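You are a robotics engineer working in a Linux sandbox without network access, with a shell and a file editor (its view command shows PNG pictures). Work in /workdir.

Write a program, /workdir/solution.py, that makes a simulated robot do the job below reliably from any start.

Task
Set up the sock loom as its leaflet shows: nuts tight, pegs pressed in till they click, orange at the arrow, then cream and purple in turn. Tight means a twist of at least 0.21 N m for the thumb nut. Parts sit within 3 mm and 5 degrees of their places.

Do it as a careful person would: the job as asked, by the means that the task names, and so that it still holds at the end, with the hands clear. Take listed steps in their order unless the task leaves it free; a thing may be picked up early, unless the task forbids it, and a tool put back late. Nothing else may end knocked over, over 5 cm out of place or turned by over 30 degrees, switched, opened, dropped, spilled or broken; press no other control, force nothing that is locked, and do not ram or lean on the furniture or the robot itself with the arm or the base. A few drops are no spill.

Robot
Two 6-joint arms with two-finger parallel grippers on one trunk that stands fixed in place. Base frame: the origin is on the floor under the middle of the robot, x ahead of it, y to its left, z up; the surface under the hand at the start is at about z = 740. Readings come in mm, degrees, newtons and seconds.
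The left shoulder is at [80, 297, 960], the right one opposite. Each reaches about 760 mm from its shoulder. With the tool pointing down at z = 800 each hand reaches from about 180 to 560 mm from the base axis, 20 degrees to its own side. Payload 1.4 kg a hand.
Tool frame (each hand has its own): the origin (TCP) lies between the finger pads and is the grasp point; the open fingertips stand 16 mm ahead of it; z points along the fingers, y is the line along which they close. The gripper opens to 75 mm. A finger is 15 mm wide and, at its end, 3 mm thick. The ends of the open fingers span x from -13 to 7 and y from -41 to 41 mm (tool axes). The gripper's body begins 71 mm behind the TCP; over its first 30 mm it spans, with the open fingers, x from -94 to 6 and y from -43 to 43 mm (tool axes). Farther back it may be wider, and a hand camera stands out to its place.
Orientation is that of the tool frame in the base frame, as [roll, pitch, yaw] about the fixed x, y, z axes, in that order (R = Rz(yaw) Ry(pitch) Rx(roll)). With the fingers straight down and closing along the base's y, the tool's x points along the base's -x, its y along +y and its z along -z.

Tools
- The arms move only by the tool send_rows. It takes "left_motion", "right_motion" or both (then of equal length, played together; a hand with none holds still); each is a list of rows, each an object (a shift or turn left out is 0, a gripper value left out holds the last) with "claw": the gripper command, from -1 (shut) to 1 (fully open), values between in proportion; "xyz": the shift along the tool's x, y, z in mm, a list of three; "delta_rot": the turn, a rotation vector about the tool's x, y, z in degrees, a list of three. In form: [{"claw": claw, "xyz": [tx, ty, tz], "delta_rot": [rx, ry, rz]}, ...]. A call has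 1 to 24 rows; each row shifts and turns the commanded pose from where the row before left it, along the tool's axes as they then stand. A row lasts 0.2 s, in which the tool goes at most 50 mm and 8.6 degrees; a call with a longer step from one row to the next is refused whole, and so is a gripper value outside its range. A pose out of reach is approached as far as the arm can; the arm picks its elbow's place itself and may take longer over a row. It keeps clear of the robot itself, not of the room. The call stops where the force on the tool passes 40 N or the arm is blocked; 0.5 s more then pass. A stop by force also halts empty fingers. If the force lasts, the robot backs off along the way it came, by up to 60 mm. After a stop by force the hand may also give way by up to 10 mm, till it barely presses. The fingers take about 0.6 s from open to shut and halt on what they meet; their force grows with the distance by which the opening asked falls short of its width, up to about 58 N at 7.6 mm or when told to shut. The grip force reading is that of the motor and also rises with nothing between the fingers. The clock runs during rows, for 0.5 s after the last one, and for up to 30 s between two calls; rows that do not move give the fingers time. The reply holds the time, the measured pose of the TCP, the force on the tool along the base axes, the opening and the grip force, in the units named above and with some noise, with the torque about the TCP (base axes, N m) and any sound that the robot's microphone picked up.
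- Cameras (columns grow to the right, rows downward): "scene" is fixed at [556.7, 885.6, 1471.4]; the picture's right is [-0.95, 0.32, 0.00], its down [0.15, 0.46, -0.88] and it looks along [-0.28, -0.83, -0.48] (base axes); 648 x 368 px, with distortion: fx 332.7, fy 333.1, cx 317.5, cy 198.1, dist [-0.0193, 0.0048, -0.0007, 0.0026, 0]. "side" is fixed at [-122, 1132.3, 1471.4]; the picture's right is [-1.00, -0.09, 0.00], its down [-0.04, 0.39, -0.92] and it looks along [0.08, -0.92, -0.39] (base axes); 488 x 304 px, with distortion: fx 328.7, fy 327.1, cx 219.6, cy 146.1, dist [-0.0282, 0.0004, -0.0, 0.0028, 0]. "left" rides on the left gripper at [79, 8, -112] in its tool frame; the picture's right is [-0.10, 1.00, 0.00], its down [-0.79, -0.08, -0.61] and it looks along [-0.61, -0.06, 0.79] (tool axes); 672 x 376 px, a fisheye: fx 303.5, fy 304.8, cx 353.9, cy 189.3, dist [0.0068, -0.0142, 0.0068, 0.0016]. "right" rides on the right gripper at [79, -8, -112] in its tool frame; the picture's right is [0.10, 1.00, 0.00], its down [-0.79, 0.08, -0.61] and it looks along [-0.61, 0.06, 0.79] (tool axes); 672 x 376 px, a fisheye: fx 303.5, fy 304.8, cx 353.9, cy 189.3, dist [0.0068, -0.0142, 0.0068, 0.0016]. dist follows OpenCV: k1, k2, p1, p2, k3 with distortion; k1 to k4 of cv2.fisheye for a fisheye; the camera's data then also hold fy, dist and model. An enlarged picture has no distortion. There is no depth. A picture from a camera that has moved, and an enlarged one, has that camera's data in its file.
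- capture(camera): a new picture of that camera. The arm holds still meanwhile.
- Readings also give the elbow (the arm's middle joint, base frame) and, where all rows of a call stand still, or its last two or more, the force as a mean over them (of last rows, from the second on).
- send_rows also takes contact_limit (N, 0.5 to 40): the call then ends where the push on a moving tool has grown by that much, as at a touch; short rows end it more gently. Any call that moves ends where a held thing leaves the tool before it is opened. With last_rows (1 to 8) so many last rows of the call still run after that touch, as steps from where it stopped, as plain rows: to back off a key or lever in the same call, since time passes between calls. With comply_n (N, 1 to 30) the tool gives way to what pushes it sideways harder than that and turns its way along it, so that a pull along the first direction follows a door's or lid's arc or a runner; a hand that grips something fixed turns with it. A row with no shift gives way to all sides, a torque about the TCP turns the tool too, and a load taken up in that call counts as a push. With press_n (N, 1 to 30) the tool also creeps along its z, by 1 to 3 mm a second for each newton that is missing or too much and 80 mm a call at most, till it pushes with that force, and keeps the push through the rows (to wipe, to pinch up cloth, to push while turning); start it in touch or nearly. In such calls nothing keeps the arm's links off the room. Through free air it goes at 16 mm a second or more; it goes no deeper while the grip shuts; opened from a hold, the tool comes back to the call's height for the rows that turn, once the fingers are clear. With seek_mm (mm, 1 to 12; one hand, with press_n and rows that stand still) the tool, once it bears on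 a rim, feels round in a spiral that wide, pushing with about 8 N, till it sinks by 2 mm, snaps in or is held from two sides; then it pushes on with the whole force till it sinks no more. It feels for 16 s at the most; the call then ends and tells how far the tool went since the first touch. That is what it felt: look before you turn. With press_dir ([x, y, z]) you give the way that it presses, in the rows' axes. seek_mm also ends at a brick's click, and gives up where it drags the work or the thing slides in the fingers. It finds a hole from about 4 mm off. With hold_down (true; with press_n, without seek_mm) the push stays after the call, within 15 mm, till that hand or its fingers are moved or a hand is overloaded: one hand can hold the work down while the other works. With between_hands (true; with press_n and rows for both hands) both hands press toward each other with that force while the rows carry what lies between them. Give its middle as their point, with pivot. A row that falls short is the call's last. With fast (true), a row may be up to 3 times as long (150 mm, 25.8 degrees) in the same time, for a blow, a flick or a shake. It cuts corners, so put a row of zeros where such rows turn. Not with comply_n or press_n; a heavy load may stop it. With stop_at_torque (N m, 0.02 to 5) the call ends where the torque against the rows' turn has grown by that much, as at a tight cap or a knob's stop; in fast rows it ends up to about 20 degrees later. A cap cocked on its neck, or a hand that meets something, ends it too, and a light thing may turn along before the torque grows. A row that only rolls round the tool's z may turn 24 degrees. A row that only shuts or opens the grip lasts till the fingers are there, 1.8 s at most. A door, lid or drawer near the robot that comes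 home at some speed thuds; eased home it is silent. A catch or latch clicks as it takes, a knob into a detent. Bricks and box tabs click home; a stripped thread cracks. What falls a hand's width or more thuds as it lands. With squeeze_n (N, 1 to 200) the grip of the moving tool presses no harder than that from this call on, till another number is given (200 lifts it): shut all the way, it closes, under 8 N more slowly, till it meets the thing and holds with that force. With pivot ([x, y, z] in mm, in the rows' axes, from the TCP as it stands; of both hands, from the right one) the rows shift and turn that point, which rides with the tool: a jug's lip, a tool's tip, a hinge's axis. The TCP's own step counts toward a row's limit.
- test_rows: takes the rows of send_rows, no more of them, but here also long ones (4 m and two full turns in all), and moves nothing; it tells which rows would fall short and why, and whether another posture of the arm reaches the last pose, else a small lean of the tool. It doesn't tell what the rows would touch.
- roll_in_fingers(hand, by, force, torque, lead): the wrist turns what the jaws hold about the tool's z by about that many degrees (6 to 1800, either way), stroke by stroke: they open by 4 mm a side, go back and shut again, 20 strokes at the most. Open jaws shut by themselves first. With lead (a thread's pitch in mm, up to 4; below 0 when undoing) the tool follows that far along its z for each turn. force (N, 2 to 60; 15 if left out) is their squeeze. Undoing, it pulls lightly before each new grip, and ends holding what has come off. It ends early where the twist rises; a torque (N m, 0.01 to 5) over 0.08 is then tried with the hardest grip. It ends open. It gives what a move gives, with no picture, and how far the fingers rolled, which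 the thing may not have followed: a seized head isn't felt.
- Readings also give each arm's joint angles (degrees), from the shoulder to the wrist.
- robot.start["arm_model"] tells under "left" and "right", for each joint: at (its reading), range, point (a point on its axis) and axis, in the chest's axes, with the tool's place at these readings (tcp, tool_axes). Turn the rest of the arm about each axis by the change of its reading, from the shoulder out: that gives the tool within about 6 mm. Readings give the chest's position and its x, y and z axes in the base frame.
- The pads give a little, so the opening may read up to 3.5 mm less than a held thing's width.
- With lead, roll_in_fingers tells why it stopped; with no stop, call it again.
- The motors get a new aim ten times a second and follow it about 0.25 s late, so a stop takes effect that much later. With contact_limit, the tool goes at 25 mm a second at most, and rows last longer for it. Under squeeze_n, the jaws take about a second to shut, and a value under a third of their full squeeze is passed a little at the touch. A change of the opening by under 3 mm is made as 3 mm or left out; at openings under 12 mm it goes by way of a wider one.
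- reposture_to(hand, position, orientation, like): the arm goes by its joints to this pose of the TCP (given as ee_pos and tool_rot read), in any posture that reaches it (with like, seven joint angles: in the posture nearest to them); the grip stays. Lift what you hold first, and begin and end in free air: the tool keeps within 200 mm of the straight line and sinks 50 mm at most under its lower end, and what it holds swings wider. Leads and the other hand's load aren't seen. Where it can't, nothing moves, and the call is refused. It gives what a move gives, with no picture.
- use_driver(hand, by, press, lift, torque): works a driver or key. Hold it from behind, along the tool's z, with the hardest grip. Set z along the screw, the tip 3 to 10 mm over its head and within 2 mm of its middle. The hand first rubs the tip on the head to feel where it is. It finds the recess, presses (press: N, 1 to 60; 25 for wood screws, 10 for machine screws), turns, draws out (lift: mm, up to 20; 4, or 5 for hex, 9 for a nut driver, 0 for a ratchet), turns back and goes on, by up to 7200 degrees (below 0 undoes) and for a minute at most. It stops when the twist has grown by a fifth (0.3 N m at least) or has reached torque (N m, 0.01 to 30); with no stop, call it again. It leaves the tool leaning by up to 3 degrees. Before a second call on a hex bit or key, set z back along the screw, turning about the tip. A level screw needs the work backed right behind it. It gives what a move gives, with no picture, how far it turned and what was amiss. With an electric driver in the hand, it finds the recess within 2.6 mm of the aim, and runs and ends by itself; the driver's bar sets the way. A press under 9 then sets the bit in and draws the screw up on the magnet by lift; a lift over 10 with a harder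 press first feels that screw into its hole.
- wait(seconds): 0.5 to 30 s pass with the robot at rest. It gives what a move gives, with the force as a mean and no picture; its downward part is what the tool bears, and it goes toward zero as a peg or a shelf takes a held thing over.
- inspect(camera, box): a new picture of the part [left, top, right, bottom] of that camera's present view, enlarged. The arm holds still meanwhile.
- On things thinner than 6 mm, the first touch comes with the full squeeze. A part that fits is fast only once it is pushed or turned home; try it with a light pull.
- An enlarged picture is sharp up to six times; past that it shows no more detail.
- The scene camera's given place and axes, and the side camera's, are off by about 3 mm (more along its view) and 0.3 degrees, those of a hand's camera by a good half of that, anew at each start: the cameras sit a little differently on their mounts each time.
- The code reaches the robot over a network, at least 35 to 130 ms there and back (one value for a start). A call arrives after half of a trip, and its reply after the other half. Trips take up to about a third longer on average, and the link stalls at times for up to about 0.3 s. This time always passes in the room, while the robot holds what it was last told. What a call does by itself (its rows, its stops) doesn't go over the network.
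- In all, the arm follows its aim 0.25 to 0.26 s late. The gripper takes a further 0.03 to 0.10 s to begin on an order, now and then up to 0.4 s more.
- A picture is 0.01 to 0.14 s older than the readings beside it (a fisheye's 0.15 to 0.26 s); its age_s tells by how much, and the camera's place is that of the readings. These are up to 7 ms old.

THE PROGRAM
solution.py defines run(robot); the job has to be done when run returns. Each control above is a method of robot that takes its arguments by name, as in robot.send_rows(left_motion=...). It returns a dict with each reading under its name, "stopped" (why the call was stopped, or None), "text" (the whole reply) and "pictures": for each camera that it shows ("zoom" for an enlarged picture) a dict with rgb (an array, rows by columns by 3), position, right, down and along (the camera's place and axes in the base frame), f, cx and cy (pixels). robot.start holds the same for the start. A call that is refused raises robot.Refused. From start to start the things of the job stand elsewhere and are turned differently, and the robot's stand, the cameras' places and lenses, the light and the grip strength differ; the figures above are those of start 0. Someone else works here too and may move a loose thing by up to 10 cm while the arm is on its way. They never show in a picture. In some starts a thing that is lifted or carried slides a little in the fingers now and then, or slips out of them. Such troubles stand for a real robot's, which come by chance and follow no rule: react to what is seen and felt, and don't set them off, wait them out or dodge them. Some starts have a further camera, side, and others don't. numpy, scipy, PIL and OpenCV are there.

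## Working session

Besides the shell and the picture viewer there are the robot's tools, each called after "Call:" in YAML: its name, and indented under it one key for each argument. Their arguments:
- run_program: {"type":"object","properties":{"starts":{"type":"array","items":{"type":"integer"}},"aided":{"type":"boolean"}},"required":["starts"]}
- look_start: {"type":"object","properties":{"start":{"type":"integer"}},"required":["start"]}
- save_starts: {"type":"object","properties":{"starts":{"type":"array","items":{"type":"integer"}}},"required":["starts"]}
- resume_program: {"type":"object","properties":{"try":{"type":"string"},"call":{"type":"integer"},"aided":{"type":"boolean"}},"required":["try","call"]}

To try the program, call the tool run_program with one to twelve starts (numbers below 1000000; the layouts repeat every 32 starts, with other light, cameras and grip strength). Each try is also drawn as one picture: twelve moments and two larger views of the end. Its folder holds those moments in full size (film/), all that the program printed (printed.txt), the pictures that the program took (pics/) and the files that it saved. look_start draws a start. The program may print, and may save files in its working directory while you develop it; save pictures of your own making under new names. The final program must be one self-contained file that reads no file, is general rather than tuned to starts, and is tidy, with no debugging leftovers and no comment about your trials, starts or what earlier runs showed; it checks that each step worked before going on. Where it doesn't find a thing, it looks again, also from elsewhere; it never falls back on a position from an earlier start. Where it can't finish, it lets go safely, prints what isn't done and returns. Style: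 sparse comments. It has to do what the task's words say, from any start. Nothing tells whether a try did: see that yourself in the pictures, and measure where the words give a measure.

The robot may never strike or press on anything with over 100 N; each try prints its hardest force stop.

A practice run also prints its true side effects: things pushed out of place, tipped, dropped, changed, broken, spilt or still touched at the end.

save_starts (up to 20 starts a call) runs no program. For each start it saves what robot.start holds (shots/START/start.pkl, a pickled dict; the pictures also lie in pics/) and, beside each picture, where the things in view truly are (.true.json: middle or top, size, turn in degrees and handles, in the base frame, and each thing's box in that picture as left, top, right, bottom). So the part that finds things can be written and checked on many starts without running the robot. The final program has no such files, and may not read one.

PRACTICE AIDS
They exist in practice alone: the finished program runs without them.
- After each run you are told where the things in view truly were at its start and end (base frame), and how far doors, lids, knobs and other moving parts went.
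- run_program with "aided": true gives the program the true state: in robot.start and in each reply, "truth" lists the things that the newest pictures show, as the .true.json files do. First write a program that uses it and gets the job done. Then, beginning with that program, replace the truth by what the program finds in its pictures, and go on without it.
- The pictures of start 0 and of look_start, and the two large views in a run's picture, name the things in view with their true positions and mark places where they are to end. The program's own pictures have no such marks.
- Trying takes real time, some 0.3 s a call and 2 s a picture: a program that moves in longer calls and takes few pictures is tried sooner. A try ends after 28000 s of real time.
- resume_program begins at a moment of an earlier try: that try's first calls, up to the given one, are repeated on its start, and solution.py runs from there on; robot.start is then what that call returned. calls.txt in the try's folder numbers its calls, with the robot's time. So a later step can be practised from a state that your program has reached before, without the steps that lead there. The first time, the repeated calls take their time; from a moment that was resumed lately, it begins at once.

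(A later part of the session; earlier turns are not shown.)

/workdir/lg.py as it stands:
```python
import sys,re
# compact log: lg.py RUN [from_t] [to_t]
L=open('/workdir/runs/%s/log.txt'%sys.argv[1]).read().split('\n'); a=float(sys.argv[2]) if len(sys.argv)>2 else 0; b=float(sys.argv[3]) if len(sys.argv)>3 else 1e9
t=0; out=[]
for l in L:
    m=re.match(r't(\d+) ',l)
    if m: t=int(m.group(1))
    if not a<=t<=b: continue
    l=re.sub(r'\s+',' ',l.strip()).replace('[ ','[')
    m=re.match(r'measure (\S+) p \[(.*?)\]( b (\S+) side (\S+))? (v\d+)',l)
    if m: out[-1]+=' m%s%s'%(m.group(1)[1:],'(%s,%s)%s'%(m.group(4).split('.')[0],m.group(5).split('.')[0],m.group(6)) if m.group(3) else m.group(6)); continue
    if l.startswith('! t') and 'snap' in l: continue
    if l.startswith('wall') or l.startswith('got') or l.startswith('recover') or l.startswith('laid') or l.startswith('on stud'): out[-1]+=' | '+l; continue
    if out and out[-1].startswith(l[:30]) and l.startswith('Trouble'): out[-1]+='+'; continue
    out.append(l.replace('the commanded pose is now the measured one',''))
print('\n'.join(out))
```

```bash
cd /workdir && python3 lg.py 026_start9
```

```text
t61 survey {'brown': 1, 'brass': 1, 'orange': 0, 'purple': 0, 'cream': 8, None: 8} v16
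t100 survey {'brown': 2, 'brass': 2, 'orange': 1, 'purple': 7, 'cream': 8, None: 0} v24
t100 PICK left brown [-201.9 160.2 756.8] h75 e2 s0.85 yaw -105 lean -23 side 19 open 60 tw 0 cost 11.1 v24 | got w 42.5 p [4.3 1. 10. ] m.98v25 m.95v27
Trouble: the bridge does not go between the rails | recover t154 [-0.7 180.7 788.4] w 42.5 v28
comes_free False v29
Trouble: no bridge can be taken | recover t180 [-68.6 297.6 910.1] w 42.0 v35
! t183 heard: thud
t198 PICK left brown [-75.7 272. 768.7] h-98 e0 s0.97 yaw -98 lean 35 side -0 open 51 tw 0 cost 11.7 v39 | got w 43.0 p [-6.1 3.1 11.8] m.96v40 m.95v42 m.94v44 m.93v46
Trouble: the bridge does not go between the rails | recover t301 [-0.7 187.1 790.4] w 42.7 v47
comes_free True v48 | laid yaw -19 lean 35 side -3 [-158.3 172.9 803.2]
t332 PICK left brown [-127.1 162.1 757. ] h-19 e0 s0.96 yaw -19 lean 40 side 0 open 51 tw 0 cost 10.5 v51 | got w 42.7 p [-7.6 0.2 13.1] m.96v52 m.94v54 m.94v56
Trouble: the bridge does not go between the rails | recover t402 [1.3 186.3 785.2] w 42.7 v57
comes_free True v58 | laid yaw -61 lean 40 side -0 [-147.3 -54.3 797.2]
t432 PICK left brown [-130.5 -82.3 757.6] h-59 e0 s0.91 yaw -59 lean 40 side 0 open 51 tw 0 cost 10.4 v61 | got w 42.7 p [-6.9 -0.5 12.9] m.87v62 m.93v64
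Trouble: the bridge does not go between the rails | recover t474 [0.7 187.1 785.9] w 42.7 v65
comes_free False v66
! t486 stopped in row 4 (left hand): the held thing left the tool; 
Trouble: stopped in row 4 (left hand): the held thing left the tool;  | recover t486 [-20.4 175.9 817.6] w 42.7 v67
Trouble: no bridge can be taken | recover t515 [-54.7 -13.9 917.6] w 74.9 v70+ | recover t536 [-115.7 26. 905.4] w 74.9 v75
t558 CARRY left brown [-0. 152.3 776.2] h-88 e-9 s0.77 yaw -67 lean 44 side -3 open 60 tw 20 cost 6.8 v80 | got w 49.9 p [-9.3 1.7 14.8] replanned yaw -70 lean 41 side 2
! t594 stopped in row 6 (left hand): the held thing left the tool; 
Trouble: stopped in row 6 (left hand): the held thing left the tool;  | recover t594 [-2.2 183.5 804.8] w 32.9 v81 | laid yaw -20 lean 46 side 1 [-163.2 -68.6 795.7]
t624 PICK left brown [-127.9 -83.2 759.8] h-20 e0 s0.61 yaw -20 lean 40 side -0 open 51 tw 0 cost 10.4 v83
Trouble: the fingers did not shut on the bridge | recover t643 [-157.6 -71.5 769.8] w 0.0 v84
Trouble: no bridge can be taken | recover t665 [-135.3 14.9 909.5] w 74.9 v87+ | recover t680 [-93.9 -39.5 911.7] w 74.9 v90+ | recover t698 [-84. 36.9 905.4] w 74.9 v94
t717 PICK left brown [1. 154.8 770.7] h-90 e-6 s0.83 yaw -90 lean 44 side 4 open 60 tw 0 cost 17.4 v98
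Trouble: the fingers do not get down | recover t742 [-0.9 167.8 779.1] w 60.0 v99
t758 PICK left brown [-0.1 152.8 773.1] h-90 e-6 s0.89 yaw 90 lean -19 side -5 open 60 tw 0 cost 17.5 v102
Trouble: the fingers do not get down | recover t777 [-4.3 179.7 780.2] w 60.0 v103
t798 PICK left brown [-0.2 153.4 771.2] h-89 e-6 s0.74 yaw 91 lean -29 side -7 open 60 tw 0 cost 16.4 v108 | got w 42.7 p [-12.4 0.1 0. ] m.95v109
Trouble: the bridge cannot be brought to a stud | recover t820 [-1.5 163.2 794.8] w 42.7 v110
comes_free False v111
Trouble: no bridge can be taken | recover t844 [-69.5 283. 906. ] w 43.0 v116+ | recover t862 [-12.8 404.2 900.3] w 43.0 v120+ | recover t877 [-107.1 452.7 905.5] w 43.0 v123+ | recover t890 [-180. 453.8 912.8] w 43.0 v126+ | recover t898 [-174.3 452.4 907.8] w 43.0 v127+ | recover t906 [-180. 451.3 909.9] w 43.0 v128+ | recover t918 [-215.1 443.5 911.4] w 43.0 v131
Not done: 2 x bridge not fitted; 2 x thumb nut not fitted; 1 x orange peg not fitted; 7 x purple peg not fitted; 8 x cream peg not fitted; a thumb nut not tight; a thumb nut not tight
END t933 open {'brown': 2, 'brass': 2, 'orange': 1, 'purple': 7, 'cream': 8} tight 0 fails 10 cpu 173 MB 378
```

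```bash
cd /workdir && python3 lg.py 026_start6 | cut -c1-260
```

```text
t65 survey {'brown': 1, 'brass': 2, 'orange': 0, 'purple': 0, 'cream': 8, None: 8} v16
t102 survey {'brown': 2, 'brass': 2, 'orange': 1, 'purple': 7, 'cream': 8, None: 0} v23
t102 PICK right brown [111. -132.4 756.2] h71 e-1 s0.88 yaw 71 lean 14 side -1 open 51 tw 0 cost 0.1 v23 | got w 42.6 p [2.3 0.1 6.3] m.97v24 m.96v26 | on stud yaw 90 lean 15 side 0 t146
t146 PICK left brown [-134.9 152.5 756.5] h90 e-1 s0.97 yaw -90 lean -29 side 0 open 60 tw 0 cost 4.5 v27 | got w 42.6 p [3.7 -0.4 10. ] m.98v28 m.96v30
Trouble: the bridge does not go between the rails | recover t199 [1.2 179.7 788.3] w 42.6 v31
comes_free True v32 | laid yaw 60 lean -30 side -2 [-102.5 181.1 819.4]
t222 PICK left brown [-112.9 155.2 756.5] h-120 e-1 s0.96 yaw -120 lean 9 side -0 open 60 tw 0 cost 0.0 v35 | got w 42.6 p [-6.9 0.7 7. ] m.97v36 m.96v38 | on stud yaw -91 lean 10 side 1 t269
t269 PICK left brass [-124.7 40. 759.2] h0 e0 s0.89 yaw -105 lean 10 side 0 open 45 tw 0 cost 0.0 v39 | got w 26.7 p [-1.8 0.1 4.8] m.94v40 m.92v42 m.94v44 | on stud yaw -105 lean 10 side 0 t330
t330 tighten [0. 173. 785.]
tight left yaw 63 lean 0 side 0 43 [0.09, 0.06, 0.07, 0.05, 0.06, 0.09, 0.06, 0.08, 0.12, 0.36, 0.28, 0.41, 0.45, 0.5]
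t578 PICK right brass [-138. -56.5 759. ] h0 e-0 s0.98 yaw -75 lean -10 side -0 open 45 tw 0 cost 0.6 v46 | got w 27.0 p [-0.5 -0.9 5.6] m.89v47 m.93v49 | on stud yaw -75 lean -11 side -0 t619
t619 tighten [0. -173. 785.]
tight right yaw 111 lean 1 side 0 41 [0.09, 0.06, 0.1, 0.09, 0.08, 0.07, 0.1, 0.07, 0.12, 0.12, 0.14, 0.48, 0.28, 0.5]
t859 PICK left orange [-29.6 430. 746.5] h170 e-0 s0.64 yaw -10 lean -10 side -0 open 20 tw 0 cost 8.4 head v51 | got w 13.3 p [-1.7 -2. 12. ] b 80.3 side 0.5
swipe to 10.0 from 80 | wall [35.8 273.3 806.3] yaw -90 lean 35 side 0 gain -67 n 15 m.94(10,-6)v53 m.93(8,-6)v55 m.92(8,-6)v56
enter [-32.9 90.1] yaw -46 q2 86 [0. 0.] seen [1.9 0.1 -5.4] IN
press F 12 depth -11.6 SNAP ()
t932 PICK left purple STAND [-77. 275. 779.] h-180 e90 s0.83 yaw -120 lean 15 side 0 open 23 tw 0 cost 0.3 head v57
Trouble: the fingers do not get down | recover t949 [-80.4 279.9 805.3] w 22.6 v58
t964 PICK left purple STAND [-9. 275. 779.] h-180 e90 s0.82 yaw -45 lean 15 side 0 open 23 tw 0 cost 0.2 head v61 | got w 13.0 p [0.1 -0.1 8.2] b 15.1 side 0.1 m.91(13,-0)v63 m.91(14,-0)v64
enter [-33. 30.2] yaw -51 q2 75 [0. 0.] seen [1.8 1.2 -0.9] miss m.92(13,-0)v66 m.94(14,0)v67
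enter [-33. 30.] yaw -51 q2 75 [-0.5 -0.6] seen [1.3 -0.2 -3.2] IN
press F 16 depth -10.6 SNAP ()
t1023 PICK left purple [-103.2 392.9 757.9] h81 e-1 s0.84 yaw -99 lean -11 side -0 open 27 tw 0 cost 7.1 head v68 | got w 13.3 p [-2.1 -0.7 11.5] b 79.4 side -0.8
swipe to 15.0 from 79 | wall [-109. 272.1 806.2] yaw -90 lean 35 side 0 gain -64 n 14 m.98(17,-9)v70 m.96(17,-8)v72 m.93(17,-9)v73
enter [33. 90.] yaw -40 q2 82 [0. 0.] seen [1.7 0.1 -3.2] IN
press F 16 depth -10.5 SNAP ()
t1089 PICK left purple [77.2 385.8 757.5] h-14 e-0 s0.80 yaw -14 lean 30 side 0 open 27 tw 0 cost 9.5 head v74 | got w 13.3 p [0.5 1.1 12.3] b -60.1 side 0.3
swipe to 25.0 from -60 | wall [48.5 326.3 809.3] yaw -90 lean -15 side 0 gain 67 n 15 m.98(8,4)v76
swipe to 25.0 from 8 | wall [49.9 347.9 810.8] yaw -90 lean 25 side 0 gain 17 n 5 m.98(22,6)v78 m.91(21,6)v80 m.86(22,6)v81
enter [33. 30.] yaw -45 q2 73 [0. 0.] seen [1.1 0.4 -1.9] IN
Trouble: stopped in row 3 (left hand): the arm was blocked;  | recover t1176 [31.7 31.7 811.7] w 13.0 v82
comes_free False v83
t1204 PICK right purple STAND [33.2 31.1 791.2] h-97 e89 s0.84 yaw -60 lean 11 side -1 open 23 tw 0 cost 0.0 head v87 | got w 13.0 p [1. -2.4 10.4] b 10.9 side -0.8
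press F 31 depth -5.5 STUCK ()
t1239 PICK right purple STAND [33. 30. 790.] h-180 e90 s0.50 yaw -15 lean 10 side 0 open 23 tw 0 cost 0.0 head v88 | got w 13.0 p [0.2 -0.3 9. ] b 10.7 side 0.6
press F 16 depth -8.5 LOOSE ()
comes_free False v90
t1269 PICK right purple STAND [33. 30. 790.] h-180 e90 s0.50 yaw -15 lean 10 side 0 open 23 tw 0 cost 0.0 head v91 | got w 13.3 p [-2.6 -1.4 7.7] b 9.8 side -0.3
press F 16 depth -10.4 LOOSE ()
comes_free False v93
t1302 PICK right purple STAND [33. 30. 790.] h-180 e90 s0.50 yaw -15 lean 10 side 0 open 23 tw 0 cost 0.0 head v94
Trouble: the fingers do not get down | recover t1317 [32.3 35.5 816.7] w 23.2 v95
t1332 PICK right purple STAND [34.2 29.8 790.3] h-147 e88 s0.77 yaw 135 lean 10 side 2 open 23 tw 0 cost 0.0 head v98 | got w 13.0 p [0.7 0.3 9.3] b 10.4 side 0.6
press F 16 depth -10.2 LOOSE ()
comes_free False v100
t1372 PICK right purple STAND [33. 30. 790.] h-180 e90 s0.50 yaw 135 lean 10 side 0 open 23 tw 0 cost 0.0 head v101 | got w 13.3 p [-0. -0.5 8.7] b 9.9 side -0.0
press F 16 depth -9.9 LOOSE ()
comes_free False v103
t1400 PICK right purple STAND [33. 30. 790.] h-180 e90 s0.50 yaw 135 lean 10 side 0 open 23 tw 0 cost 0.0 head v104 | got w 13.0 p [0.3 -0.5 9.1] b 10.0 side 0.1
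press F 16 depth -10.8 LOOSE ()
t1429 PICK left purple [124.1 339. 757.4] h-57 e0 s0.76 yaw -57 lean 50 side 0 open 20 tw 0 cost 11.6 head v105 | got w 13.3 p [2.3 -0.6 11.8] b -40.5 side -0.0
swipe to 25.0 from -41 | wall [98.1 329.9 810. ] yaw -90 lean 5 side 0 gain 66 n 15 m.98(15,-9)v107 m.90(14,-9)v109 m.88(14,-9)v110
enter [-33. -30.] yaw -55 q2 56 [0. 0.] seen [2.1 0. -4.2] IN
press F 16 depth -11.1 SNAP ()
Trouble: no purple peg can be taken | recover t1499 [-34.4 -29.5 846.8] w 24.9 v111+ | recover t1527 [-70.7 53.9 904.6] w 24.6 v115+ | recover t1544 [-119.9 98.5 905.1] w 34.8 v118
t1560 PICK left purple [-63.1 269.4 772.9] h177 e-9 s0.61 yaw -3 lean -19 side -0 open 27 tw 0 cost 9.7 head v121
Trouble: the purple peg is not where it was | recover t1570 [-42.9 262.6 813.5] w 47.8 v122
Trouble: no purple peg can be taken | recover t1590 [37.3 389.4 906.5] w 47.8 v126
t1603 PICK right purple [-68. 260.6 769.3] h-74 e45 s0.51 yaw 106 lean 40 side 0 open 27 tw 0 cost 6.8 head v129 | got w 11.9 p [-3.2 -1.1 10.1] b 84.8 side -0.8
swipe to 10.0 from 85 | wall [-37.1 121. 811.1] yaw 90 lean 40 side 0 gain -67 n 15 m.47(18,-0)v131
Trouble: the peg is not to be made out in the fingers | recover t1654 [-34.2 125.8 837.9] w 11.9 v132 | laid yaw -80 lean -27 side 1 [-92.5 -157.7 805.9]
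t1680 PICK right purple [-91.9 -159.9 757.5] h104 e-1 s0.72 yaw -76 lean -11 side -0 open 27 tw 0 cost 6.7 head v134 | got w 13.0 p [-1.9 -0.1 11.5] b 79.7 side -0.1
swipe to 10.0 from 80 | wall [-85.6 -321.8 805.8] yaw -90 lean 35 side 0 gain -67 n 15 m.98(12,3)v136 m.97(12,3)v138 m.89(11,3)v139
enter [32.9 -30. ] yaw 27 q2 102 [0. 0.] seen [2.2 0. -4.2] IN
press F 16 depth -11.0 SNAP ()
Trouble: no purple peg can be taken | recover t1749 [27.8 -33.3 846.5] w 24.6 v140+ | recover t1771 [-81.6 69. 905. ] w 34.8 v145+ | recover t1796 [-117.1 152.6 899.5] w 34.8 v150+ | recover t1820 [-153.9 207. 902.6] w 47.8 v154+ | recover t1837 [-151.3 263.4 
t2064 CARRY left purple [-179.9 302.6 759.6] h-73 e-5 s0.84 yaw 17 lean -30 side -5 open 59 tw 0 cost 14.7 v198
Trouble: the purple peg cannot be taken as planned | recover t2071 [-178.8 302.4 804.8] w 58.9 v199
Trouble: no purple peg can be taken | recover t2087 [-70.3 353.2 906.2] w 58.9 v202+ | recover t2104 [-105.8 390.2 905. ] w 58.9 v205+ | recover t2121 [-139.7 389.8 906.1] w 58.9 v208+ | recover t2137 [-151. 391.1 905.7] w 58.9 v211+ | recover t2154 [-148.2 42
Not done: 2 x purple peg not fitted; 8 x cream peg not fitted; a purple peg did not click
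END t2236 open {'brown': 0, 'brass': 0, 'orange': 0, 'purple': 2, 'cream': 8} tight 2 fails 7 cpu 250 MB 350
```

```bash
cd /workdir && python3 lg.py 026_start8 | cut -c1-260
```

```text
t72 survey {'brown': 1, 'brass': 2, 'orange': 0, 'purple': 0, 'cream': 8, None: 8} v16
t120 survey {'brown': 2, 'brass': 2, 'orange': 1, 'purple': 7, 'cream': 8, None: 0} v24
t120 PICK right brown [-158. -144.7 756.6] h-143 e1 s0.86 yaw 37 lean 4 side 2 open 51 tw 0 cost 1.3 v24 | got w 42.5 p [-14.7 -0.3 6.7] m.91v25 m.71v27 m.98v28 | on stud yaw -90 lean 4 side -1 t184
t184 PICK left brown [-173.7 159.4 756. ] h-14 e2 s0.65 yaw -14 lean 22 side 1 open 60 tw 0 cost 4.5 v29 | got w 42.5 p [1.3 0.4 6.2] m.96v30 m.94v32 m.94v34 m.92v36 m.90v38
Trouble: the bridge does not go onto the stud | recover t318 [-3. 177.9 800.3] w 42.5 v39
comes_free True v40 | laid yaw -80 lean 25 side 1 [-127.7 184. 810. ]
t345 PICK left brown [-127.7 164.1 756.3] h-80 e-0 s0.96 yaw -80 lean 35 side 0 open 51 tw 0 cost 2.0 v43 | got w 42.5 p [-6.6 0.1 11.6] m.93v44 m.96v46 m.93v48 m.93v50 | on stud yaw -89 lean 35 side -1 t450
t450 PICK left brass [-141.8 65.7 759. ] h0 e0 s0.98 yaw 0 lean 25 side 0 open 45 tw 0 cost 0.4 v51 | got w 26.5 p [-1.7 0.7 6.7] m.95v52 m.94v54 | on stud yaw -30 lean 25 side 0 t496
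t496 tighten [0. 173. 785.]
tight left yaw 75 lean 10 side 0 42 [0.06, 0.1, 0.05, 0.09, 0.04, 0.11, 0.09, 0.07, 0.09, 0.16, 0.39, 0.25, 0.44, 0.48]
t742 PICK right brass [-133.9 -19.1 759. ] h0 e0 s0.97 yaw -60 lean 20 side 0 open 45 tw 0 cost 0.2 v56
Trouble: the thumb nut is not where it was | recover t751 [-138.4 -16.8 803.7] w 48.4 v57
t767 PICK right brass [-106.6 29.7 759.6] h1 e10 s0.85 yaw 106 lean 13 side -8 open 45 tw 0 cost 0.2 v60 | got w 26.9 p [-1.4 -0.8 5. ] replanned yaw 105 lean 16 side 0 m.92v61 m.92v63 | on stud yaw 16 lean 15 side 0 t813
t813 tighten [0. -173. 785.]
tight right yaw 57 lean 5 side 0 46 [0.07, 0.12, 0.09, 0.08, 0.09, 0.11, 0.15, 0.35, 0.33, 0.27, 0.17, 0.21, 0.35, 0.49]
t1075 PICK left orange [-17.8 427.5 746.3] h169 e0 s0.75 yaw -11 lean 10 side 0 open 20 tw 0 cost 20.0 head v65 | got w 13.3 p [-2.2 -1.7 13.9] b 104.8 side 0.3 replanned yaw -10 lean 14 side -10
swipe to 25.0 from 105 | wall [-36.3 278.2 802.5] yaw -90 lean 60 side 0 gain -67 n 15 m.94(33,-6)v67 m.97(34,-6)v69 m.84(24,-7)v70
enter [-33. 90.] yaw -35 q2 91 [0. 0.] seen [-0.1 0.5 -3.7] miss m.97(31,-7)v72 m.86(33,-7)v73
enter [-32.9 89.9] yaw -35 q2 86 [-0.9 0.1] seen [-3.2 0.4 -1. ] miss m.96(33,-7)v75 m.82(29,-8)v76
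enter [-33. 90.] yaw -35 q2 89 [0.4 -0.2] seen [2.7 0.1 -3.6] IN
press F 25 depth -6.2 STUCK ()
t1186 PICK left orange STAND [-33. 90. 790.] h-180 e90 s0.50 yaw -30 lean 25 side 0 open 23 tw 0 cost 4.6 head v77 | got w 13.3 p [-0.7 -0.1 9.2] b 20.2 side -0.4
press F 16 depth -10.8 LOOSE ()
comes_free False v79
t1216 PICK left orange STAND [-33. 90. 790.] h-180 e90 s0.50 yaw -30 lean 25 side 0 open 23 tw 0 cost 4.5 head v80 | got w 13.3 p [-1.7 0.2 7. ] b 20.3 side -0.2
press F 16 depth -10.8 LOOSE ()
comes_free False v82
t1250 PICK left orange STAND [-33. 90. 790.] h-180 e90 s0.50 yaw -30 lean 25 side 0 open 23 tw 0 cost 4.5 head v83
Trouble: the fingers do not get down | recover t1266 [-40.1 94.6 812.9] w 23.0 v84
t1285 PICK left orange STAND [-31.7 89.2 786.3] h-35 e85 s0.75 yaw -75 lean 24 side 3 open 31 tw 0 cost 4.7 head v88 | got w 13.3 p [0.8 0.3 9.2] b 19.9 side 0.1
press F 16 depth -15.0 LOOSE ()
comes_free False v90
t1323 PICK left orange STAND [-33. 90. 790.] h-180 e90 s0.50 yaw -60 lean 25 side 0 open 23 tw 0 cost 5.3 head v91 | got w 13.3 p [-0.5 -0.3 8.6] b 20.1 side 0.4
press F 12 depth -12.8 SNAP ()
t1349 PICK left purple STAND [-77. 275. 779.] h-180 e90 s0.84 yaw -105 lean 30 side 0 open 23 tw 0 cost 4.8 head v92 | got w 13.3 p [0.3 -0.6 9.5] b 29.4 side -0.2 m.92(25,-0)v94 m.80(26,0)v95
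enter [-33. 30.] yaw -40 q2 53 [0. 0.] seen [1.3 -0.1 -2.6] IN
press F 12 depth -8.5 SNAP ()
t1394 PICK right purple [-94.9 240. 757.9] h7 e-1 s0.75 yaw 7 lean 51 side 0 open 20 tw 0 cost 9.5 head v96 | got w 13.3 p [1.4 -0.3 11.5] b -39.0 side -0.9
swipe to 15.0 from -39 | wall [-47. -108.6 819.6] yaw 0 lean 5 side 0 gain 54 n 12 m.98(14,1)v98 m.98(15,1)v100 m.89(14,1)v101
enter [-33. -90.] yaw 15 q2 83 [0. 0.] seen [1.6 -0. -3.3] IN
press F 16 depth -9.9 SNAP ()
t1469 PICK left purple [-187. 331.7 758. ] h-115 e-2 s0.66 yaw 65 lean -17 side -0 open 20 tw 0 cost 12.5 head v102 | got w 13.3 p [-2.4 -0.4 11.5] b 74.7 side 0.4
swipe to 35.0 from 75 | wall [-133.1 263.6 807.9] yaw -90 lean 40 side 0 gain -40 n 9 m.98(29,0)v104 m.96(30,0)v106 m.83(28,-0)v107
enter [32.9 90.1] yaw -31 q2 57 [0. 0.] seen [2.8 -0.1 -3.3] IN
press F 20 depth -9.9 SNAP ()
t1534 PICK left purple [6.7 377.5 758.1] h-102 e-2 s0.76 yaw 79 lean -7 side -10 open 27 tw 0 cost 15.7 head v108 | got w 12.9 p [-2.5 -0.1 13.6] b 69.9 side 0.2
swipe to 40.0 from 70 | wall [-46. 338.1 810.4] yaw 90 lean 35 side 0 gain -30 n 7 m.99(64,4)v110
swipe to 40.0 from 64 | wall [-46. 336.9 810.6] yaw 90 lean 35 side 0 gain -24 n 6 m.99(42,4)v112 m.94(41,4)v114 m.84(37,5)v115
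enter [-33.1 -30. ] yaw -44 q2 74 [0. 0.] seen [4. -0.3 -3. ] miss m.93(36,4)v117 m.88(40,5)v118
enter [-33. -29.8] yaw -44 q2 63 [-0.9 0.1] seen [-0.5 0. -1. ] miss m.94(41,5)v120 m.87(45,5)v121
enter [-33. -29.9] yaw -44 q2 73 [-0.4 0.1] seen [1.3 2.3 -0.6] miss m.93(45,5)v123 m.87(41,5)v124
enter [-33. -30.1] yaw -44 q2 81 [-1. -0.2] seen [3.4 -0.2 -2.7] miss m.93(43,5)v126 m.85(48,6)v127
enter [-32.9 -30.1] yaw -44 q2 77 [-2.8 -0. ] seen [-1.1 0.1 -0.5] miss m.96(49,6)v129 m.84(49,6)v130
enter [-33. -30.] yaw -44 q2 87 [-1.2 0.4] seen [1.8 -0.1 -1.3] miss m.96(50,6)v132 m.85(47,6)v133
enter [-33. -30.] yaw -44 q2 87 [-0.5 0.4] seen [3.3 0. -2.5] miss m.96(50,7)v135 m.83(47,7)v136
enter [-33. -30.] yaw -44 q2 87 [-0.9 0.4] seen [3.8 -1. -2.5] miss m.96(50,7)v138 m.85(49,7)v139
enter [-33. -30.] yaw -44 q2 87 [-1.2 1.5] seen [2.3 -0.6 -1.2] miss m.96(50,7)v141 m.83(50,7)v142
enter [-33. -30.] yaw -44 q2 87 [-1.6 1.1] seen [1.6 -0.1 -0.9] miss m.96(50,7)v144 m.82(47,7)v145
enter [-33. -30.] yaw -44 q2 88 [-1.5 0.8] seen [3. -0.4 -2.4] IN
press F 16 depth -5.8 STUCK ()
t1771 PICK right purple STAND [-33. -30. 790.] h-180 e90 s0.50 yaw 15 lean 15 side 0 open 23 tw 0 cost 0.8 head v146 | got w 13.3 p [0.3 0.2 9.9] b 15.0 side -0.0
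press F 16 depth -8.6 LOOSE ()
comes_free False v148
t1814 PICK right purple STAND [-33. -30. 790.] h-180 e90 s0.50 yaw 15 lean 15 side 0 open 23 tw 0 cost 0.8 head v149 | got w 13.3 p [-0.3 -0.5 8.9] b 15.2 side 0.3
press F 16 depth -11.2 SNAP ()
t1841 CARRY left purple [5.2 248.6 764.8] h157 e-20 s0.43 yaw -4 lean 16 side 7 open 38 tw 20 cost 5.3 v150
Trouble: the purple peg cannot be taken as planned | recover t1852 [-1.9 246. 806.7] w 47.6 v151
t1870 CARRY left purple [119.7 344.9 758.1] h-86 e-2 s0.79 yaw 4 lean 40 side -2 open 67 tw 0 cost 3.5 v154 | got w 51.1 p [1.2 20.1 11.8] b -155.5 side -89.7 | laid yaw 20 lean 20 side 0 [-156.9 53.9 803.8]
t1912 PICK right purple [-146. 56.5 757.9] h-71 e-1 s0.63 yaw 109 lean -6 side -0 open 27 tw 0 cost 8.2 head v157
Trouble: the fingers do not get down | recover t1937 [-159.2 68.6 769. ] w 26.5 v158
t1951 PICK right purple [-160.2 50.9 757.6] h-72 e3 s0.84 yaw 108 lean 3 side 0 open 27 tw 0 cost 10.4 head v161
Trouble: the fingers do not get down | recover t1969 [-169.2 67.4 767.8] w 26.5 v162
t1983 PICK right purple [-160.3 50.9 757.6] h-72 e4 s0.87 yaw 107 lean -21 side -10 open 27 tw 0 cost 12.1 head v165 | got w 13.3 p [-2.9 -1. 15.3] b 69.8 side 0.4
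swipe to 25.0 from 70 | wall [-35.8 -61.2 818.9] yaw 0 lean 35 side 0 gain -45 n 10 m.97(20,-1)v167 m.93(20,-1)v169 m.81(19,-1)v170
enter [32.9 -90.1] yaw 13 q2 66 [0. 0.] seen [-1.4 -1.7 -2.2] IN
press F 31 depth -1.3 STUCK ()
t2058 PICK right purple STAND [32.9 -90.1 790. ] h-180 e90 s0.50 yaw 15 lean 20 side 0 open 23 tw 0 cost 3.6 head v171
Trouble: the purple peg is not where it was | recover t2060 [32.7 -90.7 853.4] w 48.0 v172
t2078 CARRY left purple [37.6 236. 758.1] h-150 e-2 s0.72 yaw 30 lean 33 side -0 open 19 tw 0 cost 6.3 v175 | got w 10.1 p [-10.6 0.4 20.5] b 124.9 side -0.0 | laid yaw -60 lean 35 side -0 [-151. 81. 804.9]
t2128 PICK right purple [-152.4 81.4 758.1] h120 e-0 s0.72 yaw -60 lean -10 side -0 open 27 tw 0 cost 8.0 head v178 | got w 13.3 p [0.4 0.8 12. ] b 80.2 side -0.2
swipe to 25.0 from 80 | wall [-35.3 -63.1 816.7] yaw 0 lean 40 side 0 gain -55 n 13 m.98(20,-6)v180 m.88(18,-5)v182 m.81(20,-5)v183
enter [32.9 -90. ] yaw 13 q2 60 [0. 0.] seen [-1.9 -1.8 -1.7] IN
press F 31 depth -0.9 STUCK ()
t2202 PICK right purple STAND [32.9 -90. 790. ] h-180 e90 s0.50 yaw -15 lean 20 side 0 open 23 tw 0 cost 4.9 head v184
Trouble: the purple peg is not where it was | recover t2206 [29.6 -88.2 852.5] w 47.6 v185
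t2223 CARRY right purple [79.4 -90.5 758. ] h-93 e-2 s0.62 yaw -3 lean 35 side -2 open 67 tw 0 cost 2.1 v188 | got w 51.1 p [1.3 20. 10.9] b -76.0 side -88.9 | laid yaw -20 lean 21 side 1 [-149.8 -133.5 809.4]
t2263 PICK right purple [-155.2 -131.3 757.6] h-109 e-1 s0.76 yaw 71 lean -11 side -0 open 27 tw 0 cost 7.9 head v191 | got w 13.3 p [-1.2 0.1 11.4] b 80.4 side -0.2
swipe to 25.0 from 80 | wall [-36.1 -62.3 815.2] yaw 0 lean 40 side 0 gain -55 n 13 m.99(21,6)v193 m.98(21,6)v195 m.82(21,6)v196
enter [32.9 -90. ] yaw 13 q2 67 [0. 0.] seen [-0.6 -1. -1.3] miss m.98(21,6)v198 m.86(20,6)v199
enter [33.2 -89.8] yaw 13 q2 66 [0.2 0.5] seen [1.5 -0.1 -3.3] IN
press F 12 depth -10.6 SNAP ()
t2340 CARRY left purple [3.5 244.7 757.9] h176 e-0 s0.85 yaw -94 lean 30 side -0 open 67 tw 0 cost 3.3 v200
Trouble: the purple peg is not where it was | recover t2351 [4. 247.3 800.3] w 67.1 v201
t2367 CARRY left purple [1.2 244.7 757.9] h177 e-1 s0.50 yaw -93 lean 50 side -1 open 67 tw 0 cost 7.4 v204 | got w 51.1 p [4.6 18.6 8.9] b 127.9 side -89.2 | laid yaw 60 lean 20 side 1 [-152.4 137.9 804.9]
t2412 PICK right purple [-150.6 137.7 757.9] h-32 e-1 s0.68 yaw 148 lean -11 side -0 open 27 tw 0 cost 9.2 head v207 | got w 13.3 p [-1.8 2. 12.5] b 80.0 side 0.4
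swipe to 30.0 from 80 | wall [-37.9 -64.2 814.8] yaw 0 lean 45 side 0 gain -50 n 11 m.98(24,6)v209 m.97(24,6)v211 m.83(22,6)v212
enter [32.9 -30. ] yaw 20 q2 68 [0. 0.] seen [2.7 -0.1 -3.9] IN
press F 16 depth -10.1 SNAP ()
t2530 survey {'brown': 0, 'brass': 0, 'orange': 0, 'purple': 0, 'cream': 8, None: 0} v221
t2577 survey {'brown': 0, 'brass': 0, 'orange': 0, 'purple': 0, 'cream': 8, None: 0} v231
t2614 survey {'brown': 0, 'brass': 0, 'orange': 0, 'purple': 0, 'cream': 8, None: 0} v239
t2657 survey {'brown': 0, 'brass': 0, 'orange': 0, 'purple': 0, 'cream': 8, None: 0} v248
t2693 survey {'brown': 0, 'brass': 0, 'orange': 0, 'purple': 0, 'cream': 8, None: 0} v256
t2739 survey {'brown': 0, 'brass': 0, 'orange': 0, 'purple': 0, 'cream': 8, None: 0} v266
Not done: 1 x purple peg not fitted; 8 x cream peg not fitted
END t2744 open {'brown': 0, 'brass': 0, 'orange': 0, 'purple': 1, 'cream': 8} tight 2 fails 9 cpu 251 MB 402
```

```bash
cd /workdir && python3 lg.py 026_start3 0 2600 | cut -c1-240
```

```text
t74 survey {'brown': 1, 'brass': 2, 'orange': 0, 'purple': 0, 'cream': 8, None: 8} v16
t118 survey {'brown': 2, 'brass': 2, 'orange': 1, 'purple': 7, 'cream': 8, None: 0} v24
t118 PICK right brown [-129.7 -182.2 756.6] h-154 e-1 s0.69 yaw 26 lean 16 side -1 open 60 tw 0 cost 1.6 v24 | got w 42.5 p [-14.5 -0.1 11. ] m.96v25 m.99v27 m.98v29 m.98v31 m.98v33 | on stud yaw -90 lean 11 side 1 t263
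Trouble: no bridge can be taken | recover t263 [1.4 -156.9 812.2] w 60.5 v34+ | recover t279 [64.3 -116.1 907.4] w 60.5 v37+ | recover t296 [85.8 -93.7 904.3] w 60.5 v40+ | recover t312 [62.6 -43. 896.4] w 60.5 v43+ | recover t329 [70.1 28.
t432 PICK right brown [-211.6 309.6 752.3] h-87 e3 s0.85 yaw 94 lean 43 side -19 open 51 tw 0 cost 7.0 v67 | got w 42.2 p [-12.3 -0.7 22.7] m.93v68 m.95v70 | on stud yaw 91 lean 43 side -0 t483
t483 PICK right brass [-93.9 -43.9 758.9] h0 e0 s0.90 yaw -90 lean 20 side 0 open 45 tw 0 cost 0.2 v71 | got w 26.4 p [-0.5 -0.5 7.2] m.95v72 m.94v74 | on stud yaw 0 lean 20 side -0 t533
t533 tighten [0. -173. 785.]
tight right yaw 49 lean 5 side -0 45 [0.09, 0.09, 0.08, 0.08, 0.05, 0.09, 0.06, 0.17, 0.35, 0.46, 0.36, 0.27, 0.28, 0.49]
t801 PICK right brass [-92. 50.5 758.9] h-0 e-0 s0.89 yaw -0 lean 35 side -0 open 45 tw 0 cost 1.0 v76 | got w 26.7 p [-3. 0.1 5.7] m.72v77 m.92v78 m.92v80 m.79v82 m.95v83 | on stud yaw 29 lean 35 side -0 t871
t871 tighten [0. 173. 785.]
tight right yaw 81 lean 31 side 0 51 [0.13, 0.11, 0.08, 0.1, 0.1, 0.11, 0.08, 0.1, 0.12, 0.19, 0.31, 0.4, 0.47, 0.51]
t1253 survey {'brown': 0, 'brass': 0, 'orange': 1, 'purple': 7, 'cream': 8, None: 0} v94
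t1253 CARRY left orange [-17.1 402.1 757.7] h147 e-1 s0.35 yaw -33 lean 14 side -0 open 26 tw 0 cost 0.1 v94 | got w 10.2 p [-23.6 1.7 17.2] b 104.8 side -1.0 | laid yaw -80 lean 15 side 0 [-177.4 142.7 802.8]
t1297 PICK right orange [-168.4 136.4 757.7] h100 e-1 s0.79 yaw -80 lean -11 side -0 open 27 tw 0 cost 7.1 head v97
Trouble: the fingers do not get down | recover t1321 [-171.1 110.8 768. ] w 27.0 v98
t1336 PICK right orange [-169.3 136.2 757.9] h96 e-1 s0.60 yaw 96 lean 31 side 0 open 27 tw 0 cost 8.2 head v101 | got w 13.6 p [1.3 -1.9 11.6] b -60.3 side 0.1
swipe to 20.0 from -60 | wall [-152.1 -284. 808.7] yaw 0 lean -10 side 0 gain 72 n 16
! t1367 stopped in row 9 (right hand): the held thing left the tool; 
Trouble: stopped in row 9 (right hand): the held thing left the tool;  | recover t1367 [-136.1 -147.7 817.6] w 0.0 v102
t1413 survey {'brown': 0, 'brass': 0, 'orange': 1, 'purple': 7, 'cream': 8, None: 0} v113
t1413 PICK right orange [-112.9 -65.5 757.8] h53 e-1 s0.56 yaw 53 lean 31 side 0 open 27 tw 0 cost 8.2 head v113 | got w 13.0 p [-1.4 -1.8 13.3] b -60.5 side 0.1
swipe to 20.0 from -61 | wall [-154.5 -284.1 810.8] yaw 0 lean -10 side 0 gain 73 n 16 m.97(15,1)v115 m.91(12,1)v117 m.83(16,1)v118
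enter [-32.8 90. ] yaw 24 q2 65 [0. 0.] seen [-1.5 -0.3 -0.6] miss m.91(13,1)v120 m.86(16,1)v121
enter [-33. 90.] yaw 24 q2 68 [0.4 0.2] seen [1. -0. -2.6] IN
press F 16 depth -10.3 SNAP ()
t1504 PICK right purple STAND [-145. 275. 779.] h-180 e90 s0.85 yaw 45 lean 20 side 0 open 23 tw 0 cost 1.5 head v122 | got w 13.3 p [-0.9 -0.2 9.3] b 19.4 side -0.7 m.93(16,-2)v124 m.85(18,-2)v125
enter [-32.9 30. ] yaw 17 q2 80 [0. 0.] seen [0.5 -2.8 -0.2] miss m.92(15,-2)v127 m.81(17,-2)v128
enter [-33. 30.] yaw 17 q2 81 [-0.1 1.4] seen [1.3 0.1 -2.8] IN
press F 16 depth -10.6 SNAP ()
t1570 PICK right purple STAND [-77. 275. 779.] h-180 e90 s0.86 yaw 45 lean 30 side 0 open 23 tw 0 cost 4.0 head v129 | got w 13.3 p [0.6 0.3 9.6] b 30.1 side -0.8 m.96(29,2)v131 m.83(32,2)v132
enter [-33. -89.9] yaw 2 q2 107 [0. 0.] seen [2.1 0.1 -3.1] IN
press F 31 depth -11.8 SNAP ()
t1628 CARRY left purple [-88.8 418.7 752.8] h-114 e-19 s0.77 yaw 66 lean -4 side -0 open 27 tw 0 cost 0.3 head v133 | got w 13.3 p [-0.2 -0.3 11.6] b 105.0 side 0.7 | laid yaw -60 lean 15 side -0 [-146.5 149.4 802.4]
t1674 PICK right purple [-152.7 162.9 758. ] h117 e-2 s0.82 yaw -63 lean -12 side -0 open 27 tw 0 cost 6.7 head v136 | got w 13.3 p [-0.3 0.1 11.5] b 80.8 side -0.9
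swipe to 15.0 from 81 | wall [-37.7 -15.6 815.3] yaw 0 lean 35 side 0 gain -66 n 15 m.97(10,-8)v138 m.96(10,-8)v140 m.82(10,-8)v141
enter [-33. -29.9] yaw 10 q2 75 [0. 0.] seen [1.5 -0.4 -2.5] IN
press F 20 depth -12.4 SNAP ()
t1750 CARRY left purple [-58.5 242. 757.8] h165 e-1 s0.74 yaw -15 lean 24 side -0 open 20 tw 0 cost 1.6 head v142 | got w 13.3 p [0.1 0.9 12. ] b 115.1 side 0.8 | laid yaw -60 lean 25 side -0 [-123.4 149.8 804.1]
t1794 PICK right purple [-129.3 162.4 757.9] h117 e-1 s0.81 yaw -63 lean -11 side -0 open 27 tw 0 cost 7.8 head v145 | got w 13.6 p [-2.1 0.2 11.2] b 79.6 side 0.3
swipe to 25.0 from 80 | wall [-35.8 121.7 812.5] yaw 90 lean 45 side 0 gain -55 n 12 m.92(19,8)v147 m.96(19,8)v149 m.81(18,8)v150
enter [33. -90.] yaw 2 q2 68 [0. 0.] seen [2.6 0. -4.3] IN
press F 16 depth -10.8 SNAP ()
t1873 CARRY left purple [18.6 379.3 757.7] h98 e-1 s0.56 yaw 8 lean 25 side 1 open 59 tw 0 cost 1.8 v151 | got w 51.1 p [0.2 -18.4 12.5] b 80.5 side 89.9 | laid yaw -120 lean 20 side -1 [-152.1 194.6 807.3]
t1920 PICK right purple [-152.1 191.9 758. ] h-33 e-1 s0.69 yaw 147 lean -11 side -0 open 27 tw 0 cost 7.9 head v154 | got w 13.3 p [-2.2 0.6 10.8] b 79.7 side 1.0
swipe to 25.0 from 80 | wall [-140.9 321.9 804.2] yaw 90 lean 45 side 0 gain -55 n 12 m.99(22,6)v156 m.98(22,6)v158 m.85(23,6)v159
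enter [33.2 -29.9] yaw 9 q2 73 [0. 0.] seen [-0.6 1.6 -1.2] miss m.98(22,6)v161 m.77(21,6)v162
enter [33. -29.9] yaw 9 q2 74 [0.2 -0.8] seen [2.3 -0.1 -3.7] IN
press F 12 depth -10.2 SNAP ()
t2018 CARRY left purple [93. 356.7 758. ] h155 e-2 s0.60 yaw -25 lean 43 side -0 open 19 tw 0 cost 2.3 v163 | got w 10.2 p [-14.8 -0.5 27.3] b 134.6 side 1.2 | laid yaw -60 lean 44 side -0 [-159.2 37.6 797.6]
t2065 PICK right purple [-153.1 26.3 758.2] h119 e0 s0.60 yaw -61 lean -10 side 0 open 27 tw 0 cost 8.8 head v166 | got w 13.3 p [-0.8 0.5 11.5] b 79.9 side -0.4
swipe to 25.0 from 80 | wall [-35.9 -62.7 815.5] yaw 0 lean 40 side 0 gain -55 n 12 m.97(24,-7)v168 m.96(23,-7)v170 m.85(22,-7)v171
enter [33. 30.] yaw 15 q2 68 [0. 0.] seen [2.2 0.4 -3.4] IN
press F 16 depth -11.0 SNAP ()
t2140 CARRY left purple [72.4 214.1 757.9] h-97 e-1 s0.60 yaw -7 lean 45 side -1 open 67 tw 0 cost 5.0 v172 | got w 51.1 p [2.2 19.2 10.1] b -141.9 side -89.7 | laid yaw 40 lean 20 side 0 [-154. 191.1 804.3]
t2187 PICK right purple [-156. 187.7 757.9] h-52 e-1 s0.58 yaw 128 lean -6 side -0 open 27 tw 0 cost 9.2 head v175 | got w 13.3 p [-2.1 -2.9 10.8] b 84.2 side -0.5
swipe to 30.0 from 84 | wall [-144.4 321.5 803.4] yaw 90 lean 50 side 0 gain -54 n 12 m.99(25,0)v177 m.98(25,0)v179
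! t2246 stopped in row 2 (right hand): the force on the tool passed its limit at 40 N (the readings are from after the stop); 
Trouble: stopped in row 2 (right hand): the force on the tool passed its limit at 40 N (the readings are from after the stop);  | recover t2246 [20.7 77.6 832.7] w 13.3 v180 | laid yaw -120 lean -20 side -0 [-112.8 -181.9 806.1]
t2273 PICK right purple [-105.6 -164.5 757.9] h62 e-1 s0.83 yaw -118 lean -11 side -0 open 27 tw 0 cost 9.1 head v182 | got w 13.3 p [-2.7 1.8 11.4] b 79.8 side -0.1
swipe to 30.0 from 80 | wall [-87.6 -327.9 807.1] yaw -90 lean 40 side 0 gain -50 n 11 m.98(24,-3)v184 m.96(24,-4)v186 m.89(24,-3)v187
enter [33. 90.] yaw 21 q2 62 [0. 0.] seen [0.1 -2.6 -1.7] miss m.96(25,-4)v189 m.81(22,-2)v190
enter [33. 90.] yaw 21 q2 65 [-0. 1.3] seen [3.4 0.2 -4.5] miss m.92(22,-3)v192 m.84(23,-3)v193
enter [33. 90.] yaw 21 q2 56 [-0.9 0.7] seen [2.3 0.4 -4. ] IN
press F 12 depth -11.4 SNAP ()
t2370 PICK right cream STAND [-77. -275. 779.] h-180 e90 s0.72 yaw -120 lean 10 side 0 open 23 tw 0 cost 0.1 head v194 | got w 13.9 p [-0.5 0.3 9.6] b 10.0 side 0.0 m.96(10,4)v196 m.80(7,4)v197
enter [-32.9 -59.8] yaw 6 q2 79 [0. 0.] seen [0.9 -0.1 -10.4] miss m.95(10,4)v199 m.73(7,4)v200
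enter [-33. -60.] yaw 6 q2 79 [-0.9 -0. ] seen [1.1 0.1 -11.4] miss m.94(10,4)v202 m.82(9,5)v203
enter [-33. -60.] yaw 6 q2 78 [-1.4 -0.1] seen [-0.3 -0.1 -1.9] IN
press F 31 depth -1.7 STUCK ()
t2465 PICK right cream STAND [-33. -60. 790.] h-180 e90 s0.50 yaw 75 lean 10 side 0 open 23 tw 0 cost 0.1 head v204
Trouble: the cream peg is not where it was | recover t2470 [-33.3 -58.7 851.6] w 48.4 v205
t2495 PICK right cream STAND [25. -320. 779.] h-180 e90 s0.74 yaw -15 lean 30 side 0 open 23 tw 0 cost 3.5 head v210 | got w 13.3 p [0.2 0.4 6.9] b 30.4 side -0.3 m.99(29,0)v212 m.95(35,1)v213
enter [32.9 -0.1] yaw 12 q2 83 [0. 0.] seen [-11.2 -1.8 -9.4] miss m.98(35,1)v215
swipe to 15.0 from 36 | wall [-69.8 -244.5 806.2] yaw 90 lean 5 side 0 gain -21 n 6 m.99(15,2)v217 m.99(15,2)v219 m.66(15,2)v220
enter [-33.2 -0.1] yaw 14 q2 83 [0. 0.] seen [0.3 0.1 -3.4] IN
press F 16 depth -9.6 SNAP ()
t2590 PICK right cream [11.4 -241. 757.5] h-9 e-0 s0.85 yaw -9 lean 25 side 0 open 20 tw 0 cost 8.2 head v221 | got w 13.3 p [0.9 0.1 12.1] b -64.5 side 0.4
swipe to 15.0 from -64 | wall [-151.3 -286. 808.9] yaw 0 lean -15 side 0 gain 71 n 16 m.96(9,-0)v223 m.95(9,-0)v225 m.81(8,-0)v226
enter [-33. -60.] yaw 6 q2 76 [0. 0.] seen [0.5 -0.2 -3.3] IN
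press F 31 depth -7.5 STUCK ()
```

```bash
cd /workdir && python3 lg.py 026_start3 2600 3500 | cut -c1-240 | head -48
```

```text
t2668 PICK right cream STAND [-33. -60. 790.] h-180 e90 s0.50 yaw 15 lean 10 side 0 open 23 tw 0 cost 0.2 head v227 | got w 13.3 p [0. 0.4 8.3] b 10.1 side 0.4
press F 31 depth -8.7 STUCK ()
comes_free True v229 m.78(23,3)v231 m.82(26,2)v232 m.94(27,3)v234 m.41(27,3)v235
enter [0. -119.] yaw -1 q2 94 [0. 0.] seen [-9.7 0.8 -14.2] miss m.94(26,3)v237 m.48(26,3)v238
enter [0. -119.] yaw -1 q2 93 [0.9 -0.4] seen [-9.1 -1.5 -12.8] miss m.94(26,4)v240 m.42(26,4)v241
enter [0. -119.] yaw -1 q2 92 [2.1 0.6] seen [-9.8 1.3 -14.7] miss m.95(25,4)v243 m.40(25,4)v244
enter [0. -119.] yaw -1 q2 92 [1.1 -0.1] seen [-10.3 0.3 -14.9] miss m.95(25,4)v246 m.38(25,4)v247
enter [0. -119.] yaw -1 q2 92 [1.3 -1. ] seen [-11.1 -0. -15.6] miss m.94(25,5)v249 m.35(25,5)v250
enter [0. -119.] yaw -1 q2 92 [0.9 -1.3] seen [-11.2 -0.1 -16.2] miss m.95(25,5)v252 m.35(25,5)v253
enter [0. -119.] yaw -1 q2 91 [1.5 -0.1] seen [-11.4 0.3 -15.5] miss m.95(25,5)v255 m.41(25,5)v256
enter [0. -119.] yaw -1 q2 92 [2. 0.2] seen [-11.2 0.1 -14.6] miss m.94(25,6)v258 m.42(25,6)v259
enter [0. -119.] yaw -1 q2 92 [1.2 0.4] seen [-10.7 2.7 -13.9] miss m.95(24,6)v261 m.46(24,6)v262
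enter [0. -119.] yaw -1 q2 90 [0.5 -0.2] seen [-9.4 -0.7 -13.4] miss m.94(24,6)v264 m.41(24,6)v265
enter [0. -119.] yaw -1 q2 91 [2. 0.3] seen [-11.1 1.5 -14. ] miss m.95(24,7)v267 m.47(24,7)v268
enter [0. -119.] yaw -1 q2 91 [1. -0.9] seen [-10.7 -0.5 -12.8] miss m.95(24,7)v270 m.47(24,7)v271
enter [0. -119.] yaw -1 q2 90 [1.2 -0.5] seen [-9.9 -0.6 -12.8] miss
Trouble: the peg does not go in | recover t2921 [-10.1 -118.1 835.5] w 13.0 v272 | laid yaw -39 lean -20 side 0 [-131.6 -18.4 824.5]
t2947 PICK right cream [-136.7 -9.6 757.9] h131 e-1 s0.90 yaw -49 lean -6 side -0 open 27 tw 0 cost 6.8 head v274 | got w 13.3 p [-0.7 -0.6 10.9] b 85.2 side 1.5
swipe to 15.0 from 85 | wall [-36.6 121.8 812.6] yaw 90 lean 45 side 0 gain -62 n 14 m.99(85,0)v276
swipe to 15.0 from 86 | wall [-35.9 122. 812. ] yaw 90 lean 45 side 0 gain -63 n 14 m.99(85,0)v278
swipe to 15.0 from 86 | wall [-36. 122.1 811.9] yaw 90 lean 45 side 0 gain -63 n 14 m.99(87,0)v280
swipe to 15.0 from 87 | wall [-35.9 122.2 811.9] yaw 90 lean 45 side 0 gain -64 n 14 m.99(87,0)v282 | laid yaw 40 lean 16 side -0 [-110.4 -177.1 806.3]
t3076 PICK right cream [-118.3 -186.9 757.9] h-141 e-1 s0.89 yaw 39 lean -6 side -0 open 27 tw 0 cost 6.8 head v285
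Trouble: the fingers do not get down | recover t3097 [-101.2 -174.4 785. ] w 27.0 v286
t3117 PICK right cream [-124.7 -360.3 758.1] h151 e-2 s0.84 yaw -29 lean 3 side -0 open 27 tw 0 cost 10.6 head v290 | got w 13.3 p [-1.5 -1.2 10.5] b 94.9 side 1.7
swipe to 15.0 from 95 | wall [-108.4 -321. 803. ] yaw -90 lean 50 side 0 gain -67 n 15 m.95(33,-4)v292 m.95(33,-4)v294 m.88(33,-4)v295
enter [-33. -60.] yaw 6 q2 114 [0. 0.] seen [-15.2 -2.1 -18. ] miss
swipe to 15.0 from 34 | wall [-26.2 -62.5 816.8] yaw 0 lean 20 side 0 gain -19 n 5 m.78(44,-7)v297
swipe to 15.0 from 44 | wall [-26.2 -62.5 814.9] yaw 0 lean 20 side 0 gain -29 n 7 m.74(12,-8)v299 m.48(12,-8)v301 m.62(12,-8)v302
Trouble: the cream peg is not to be made out in the fingers | recover t3237 [-31.9 -66.6 838.7] w 13.0 v303 | laid yaw -121 lean -34 side -1 [-112.8 -130.6 810.9]
t3264 PICK right cream [-105.7 -112.3 757.9] h66 e-1 s0.84 yaw -114 lean -11 side -0 open 27 tw 0 cost 6.7 head v305 | got w 13.3 p [-0.2 -0.3 11.6] b 80.1 side -0.3
swipe to 15.0 from 80 | wall [-37.6 -61.9 815.4] yaw 0 lean 35 side 0 gain -65 n 15 m.54(15,-0)v307
Trouble: the peg is not to be made out in the fingers | recover t3313 [-30.8 -60.8 836.5] w 12.7 v308 | laid yaw 100 lean -30 side -1 [-154.7 -26.2 803.1]
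t3338 PICK right cream [-150.9 -51.1 758. ] h-72 e-1 s0.84 yaw 108 lean -11 side -0 open 27 tw 0 cost 6.7 head v310 | got w 13.3 p [-2. -2.7 11.2] b 79.6 side 0.1
swipe to 15.0 from 80 | wall [-38.9 -59.5 814. ] yaw 0 lean 35 side 0 gain -65 n 14 m.65(15,0)v312
Trouble: the peg is not to be made out in the fingers | recover t3387 [-27.6 -57.5 839.7] w 12.7 v313 | laid yaw -100 lean -31 side -1 [-181.9 -23.6 807.4]
t3414 PICK right cream [-184.4 3.4 758.7] h87 e-0 s0.88 yaw -93 lean -10 side -0 open 27 tw 0 cost 6.7 head v315 | got w 13.9 p [-2.1 -0.3 11.4] b 80.1 side -0.2
swipe to 15.0 from 80 | wall [-39.1 -61.9 814.2] yaw 0 lean 35 side 0 gain -65 n 15 m.51(15,-0)v317
Trouble: the peg is not to be made out in the fingers | recover t3460 [-32.2 -63.4 836.3] w 13.0 v318 | laid yaw 140 lean -30 side 0 [-122.1 68.4 802.7]
t3488 PICK right cream [-101.7 43.8 757.7] h-56 e-1 s0.84 yaw 124 lean -11 side -0 open 27 tw 0 cost 6.7 head v320 | got w 13.3 p [-2.2 0.8 11.3] b 80.0 side -1.4
swipe to 15.0 from 80 | wall [-39.1 -63. 814.1] yaw 0 lean 35 side 0 gain -65 n 15 m.98(110,-7)v322
swipe to 15.0 from 110 | wall [-41.4 -62.5 810.2] yaw 0 lean 55 side 0 gain -77 n 17 m.48(33,-7)v324
Trouble: the peg is not to be made out in the fingers | recover t3557 [-37.6 -60.5 834.1] w 12.7 v325
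Trouble: the arm fell short of its aim | recover t3583 [-118.5 -89.9 799.6] w 27.3 v326
```

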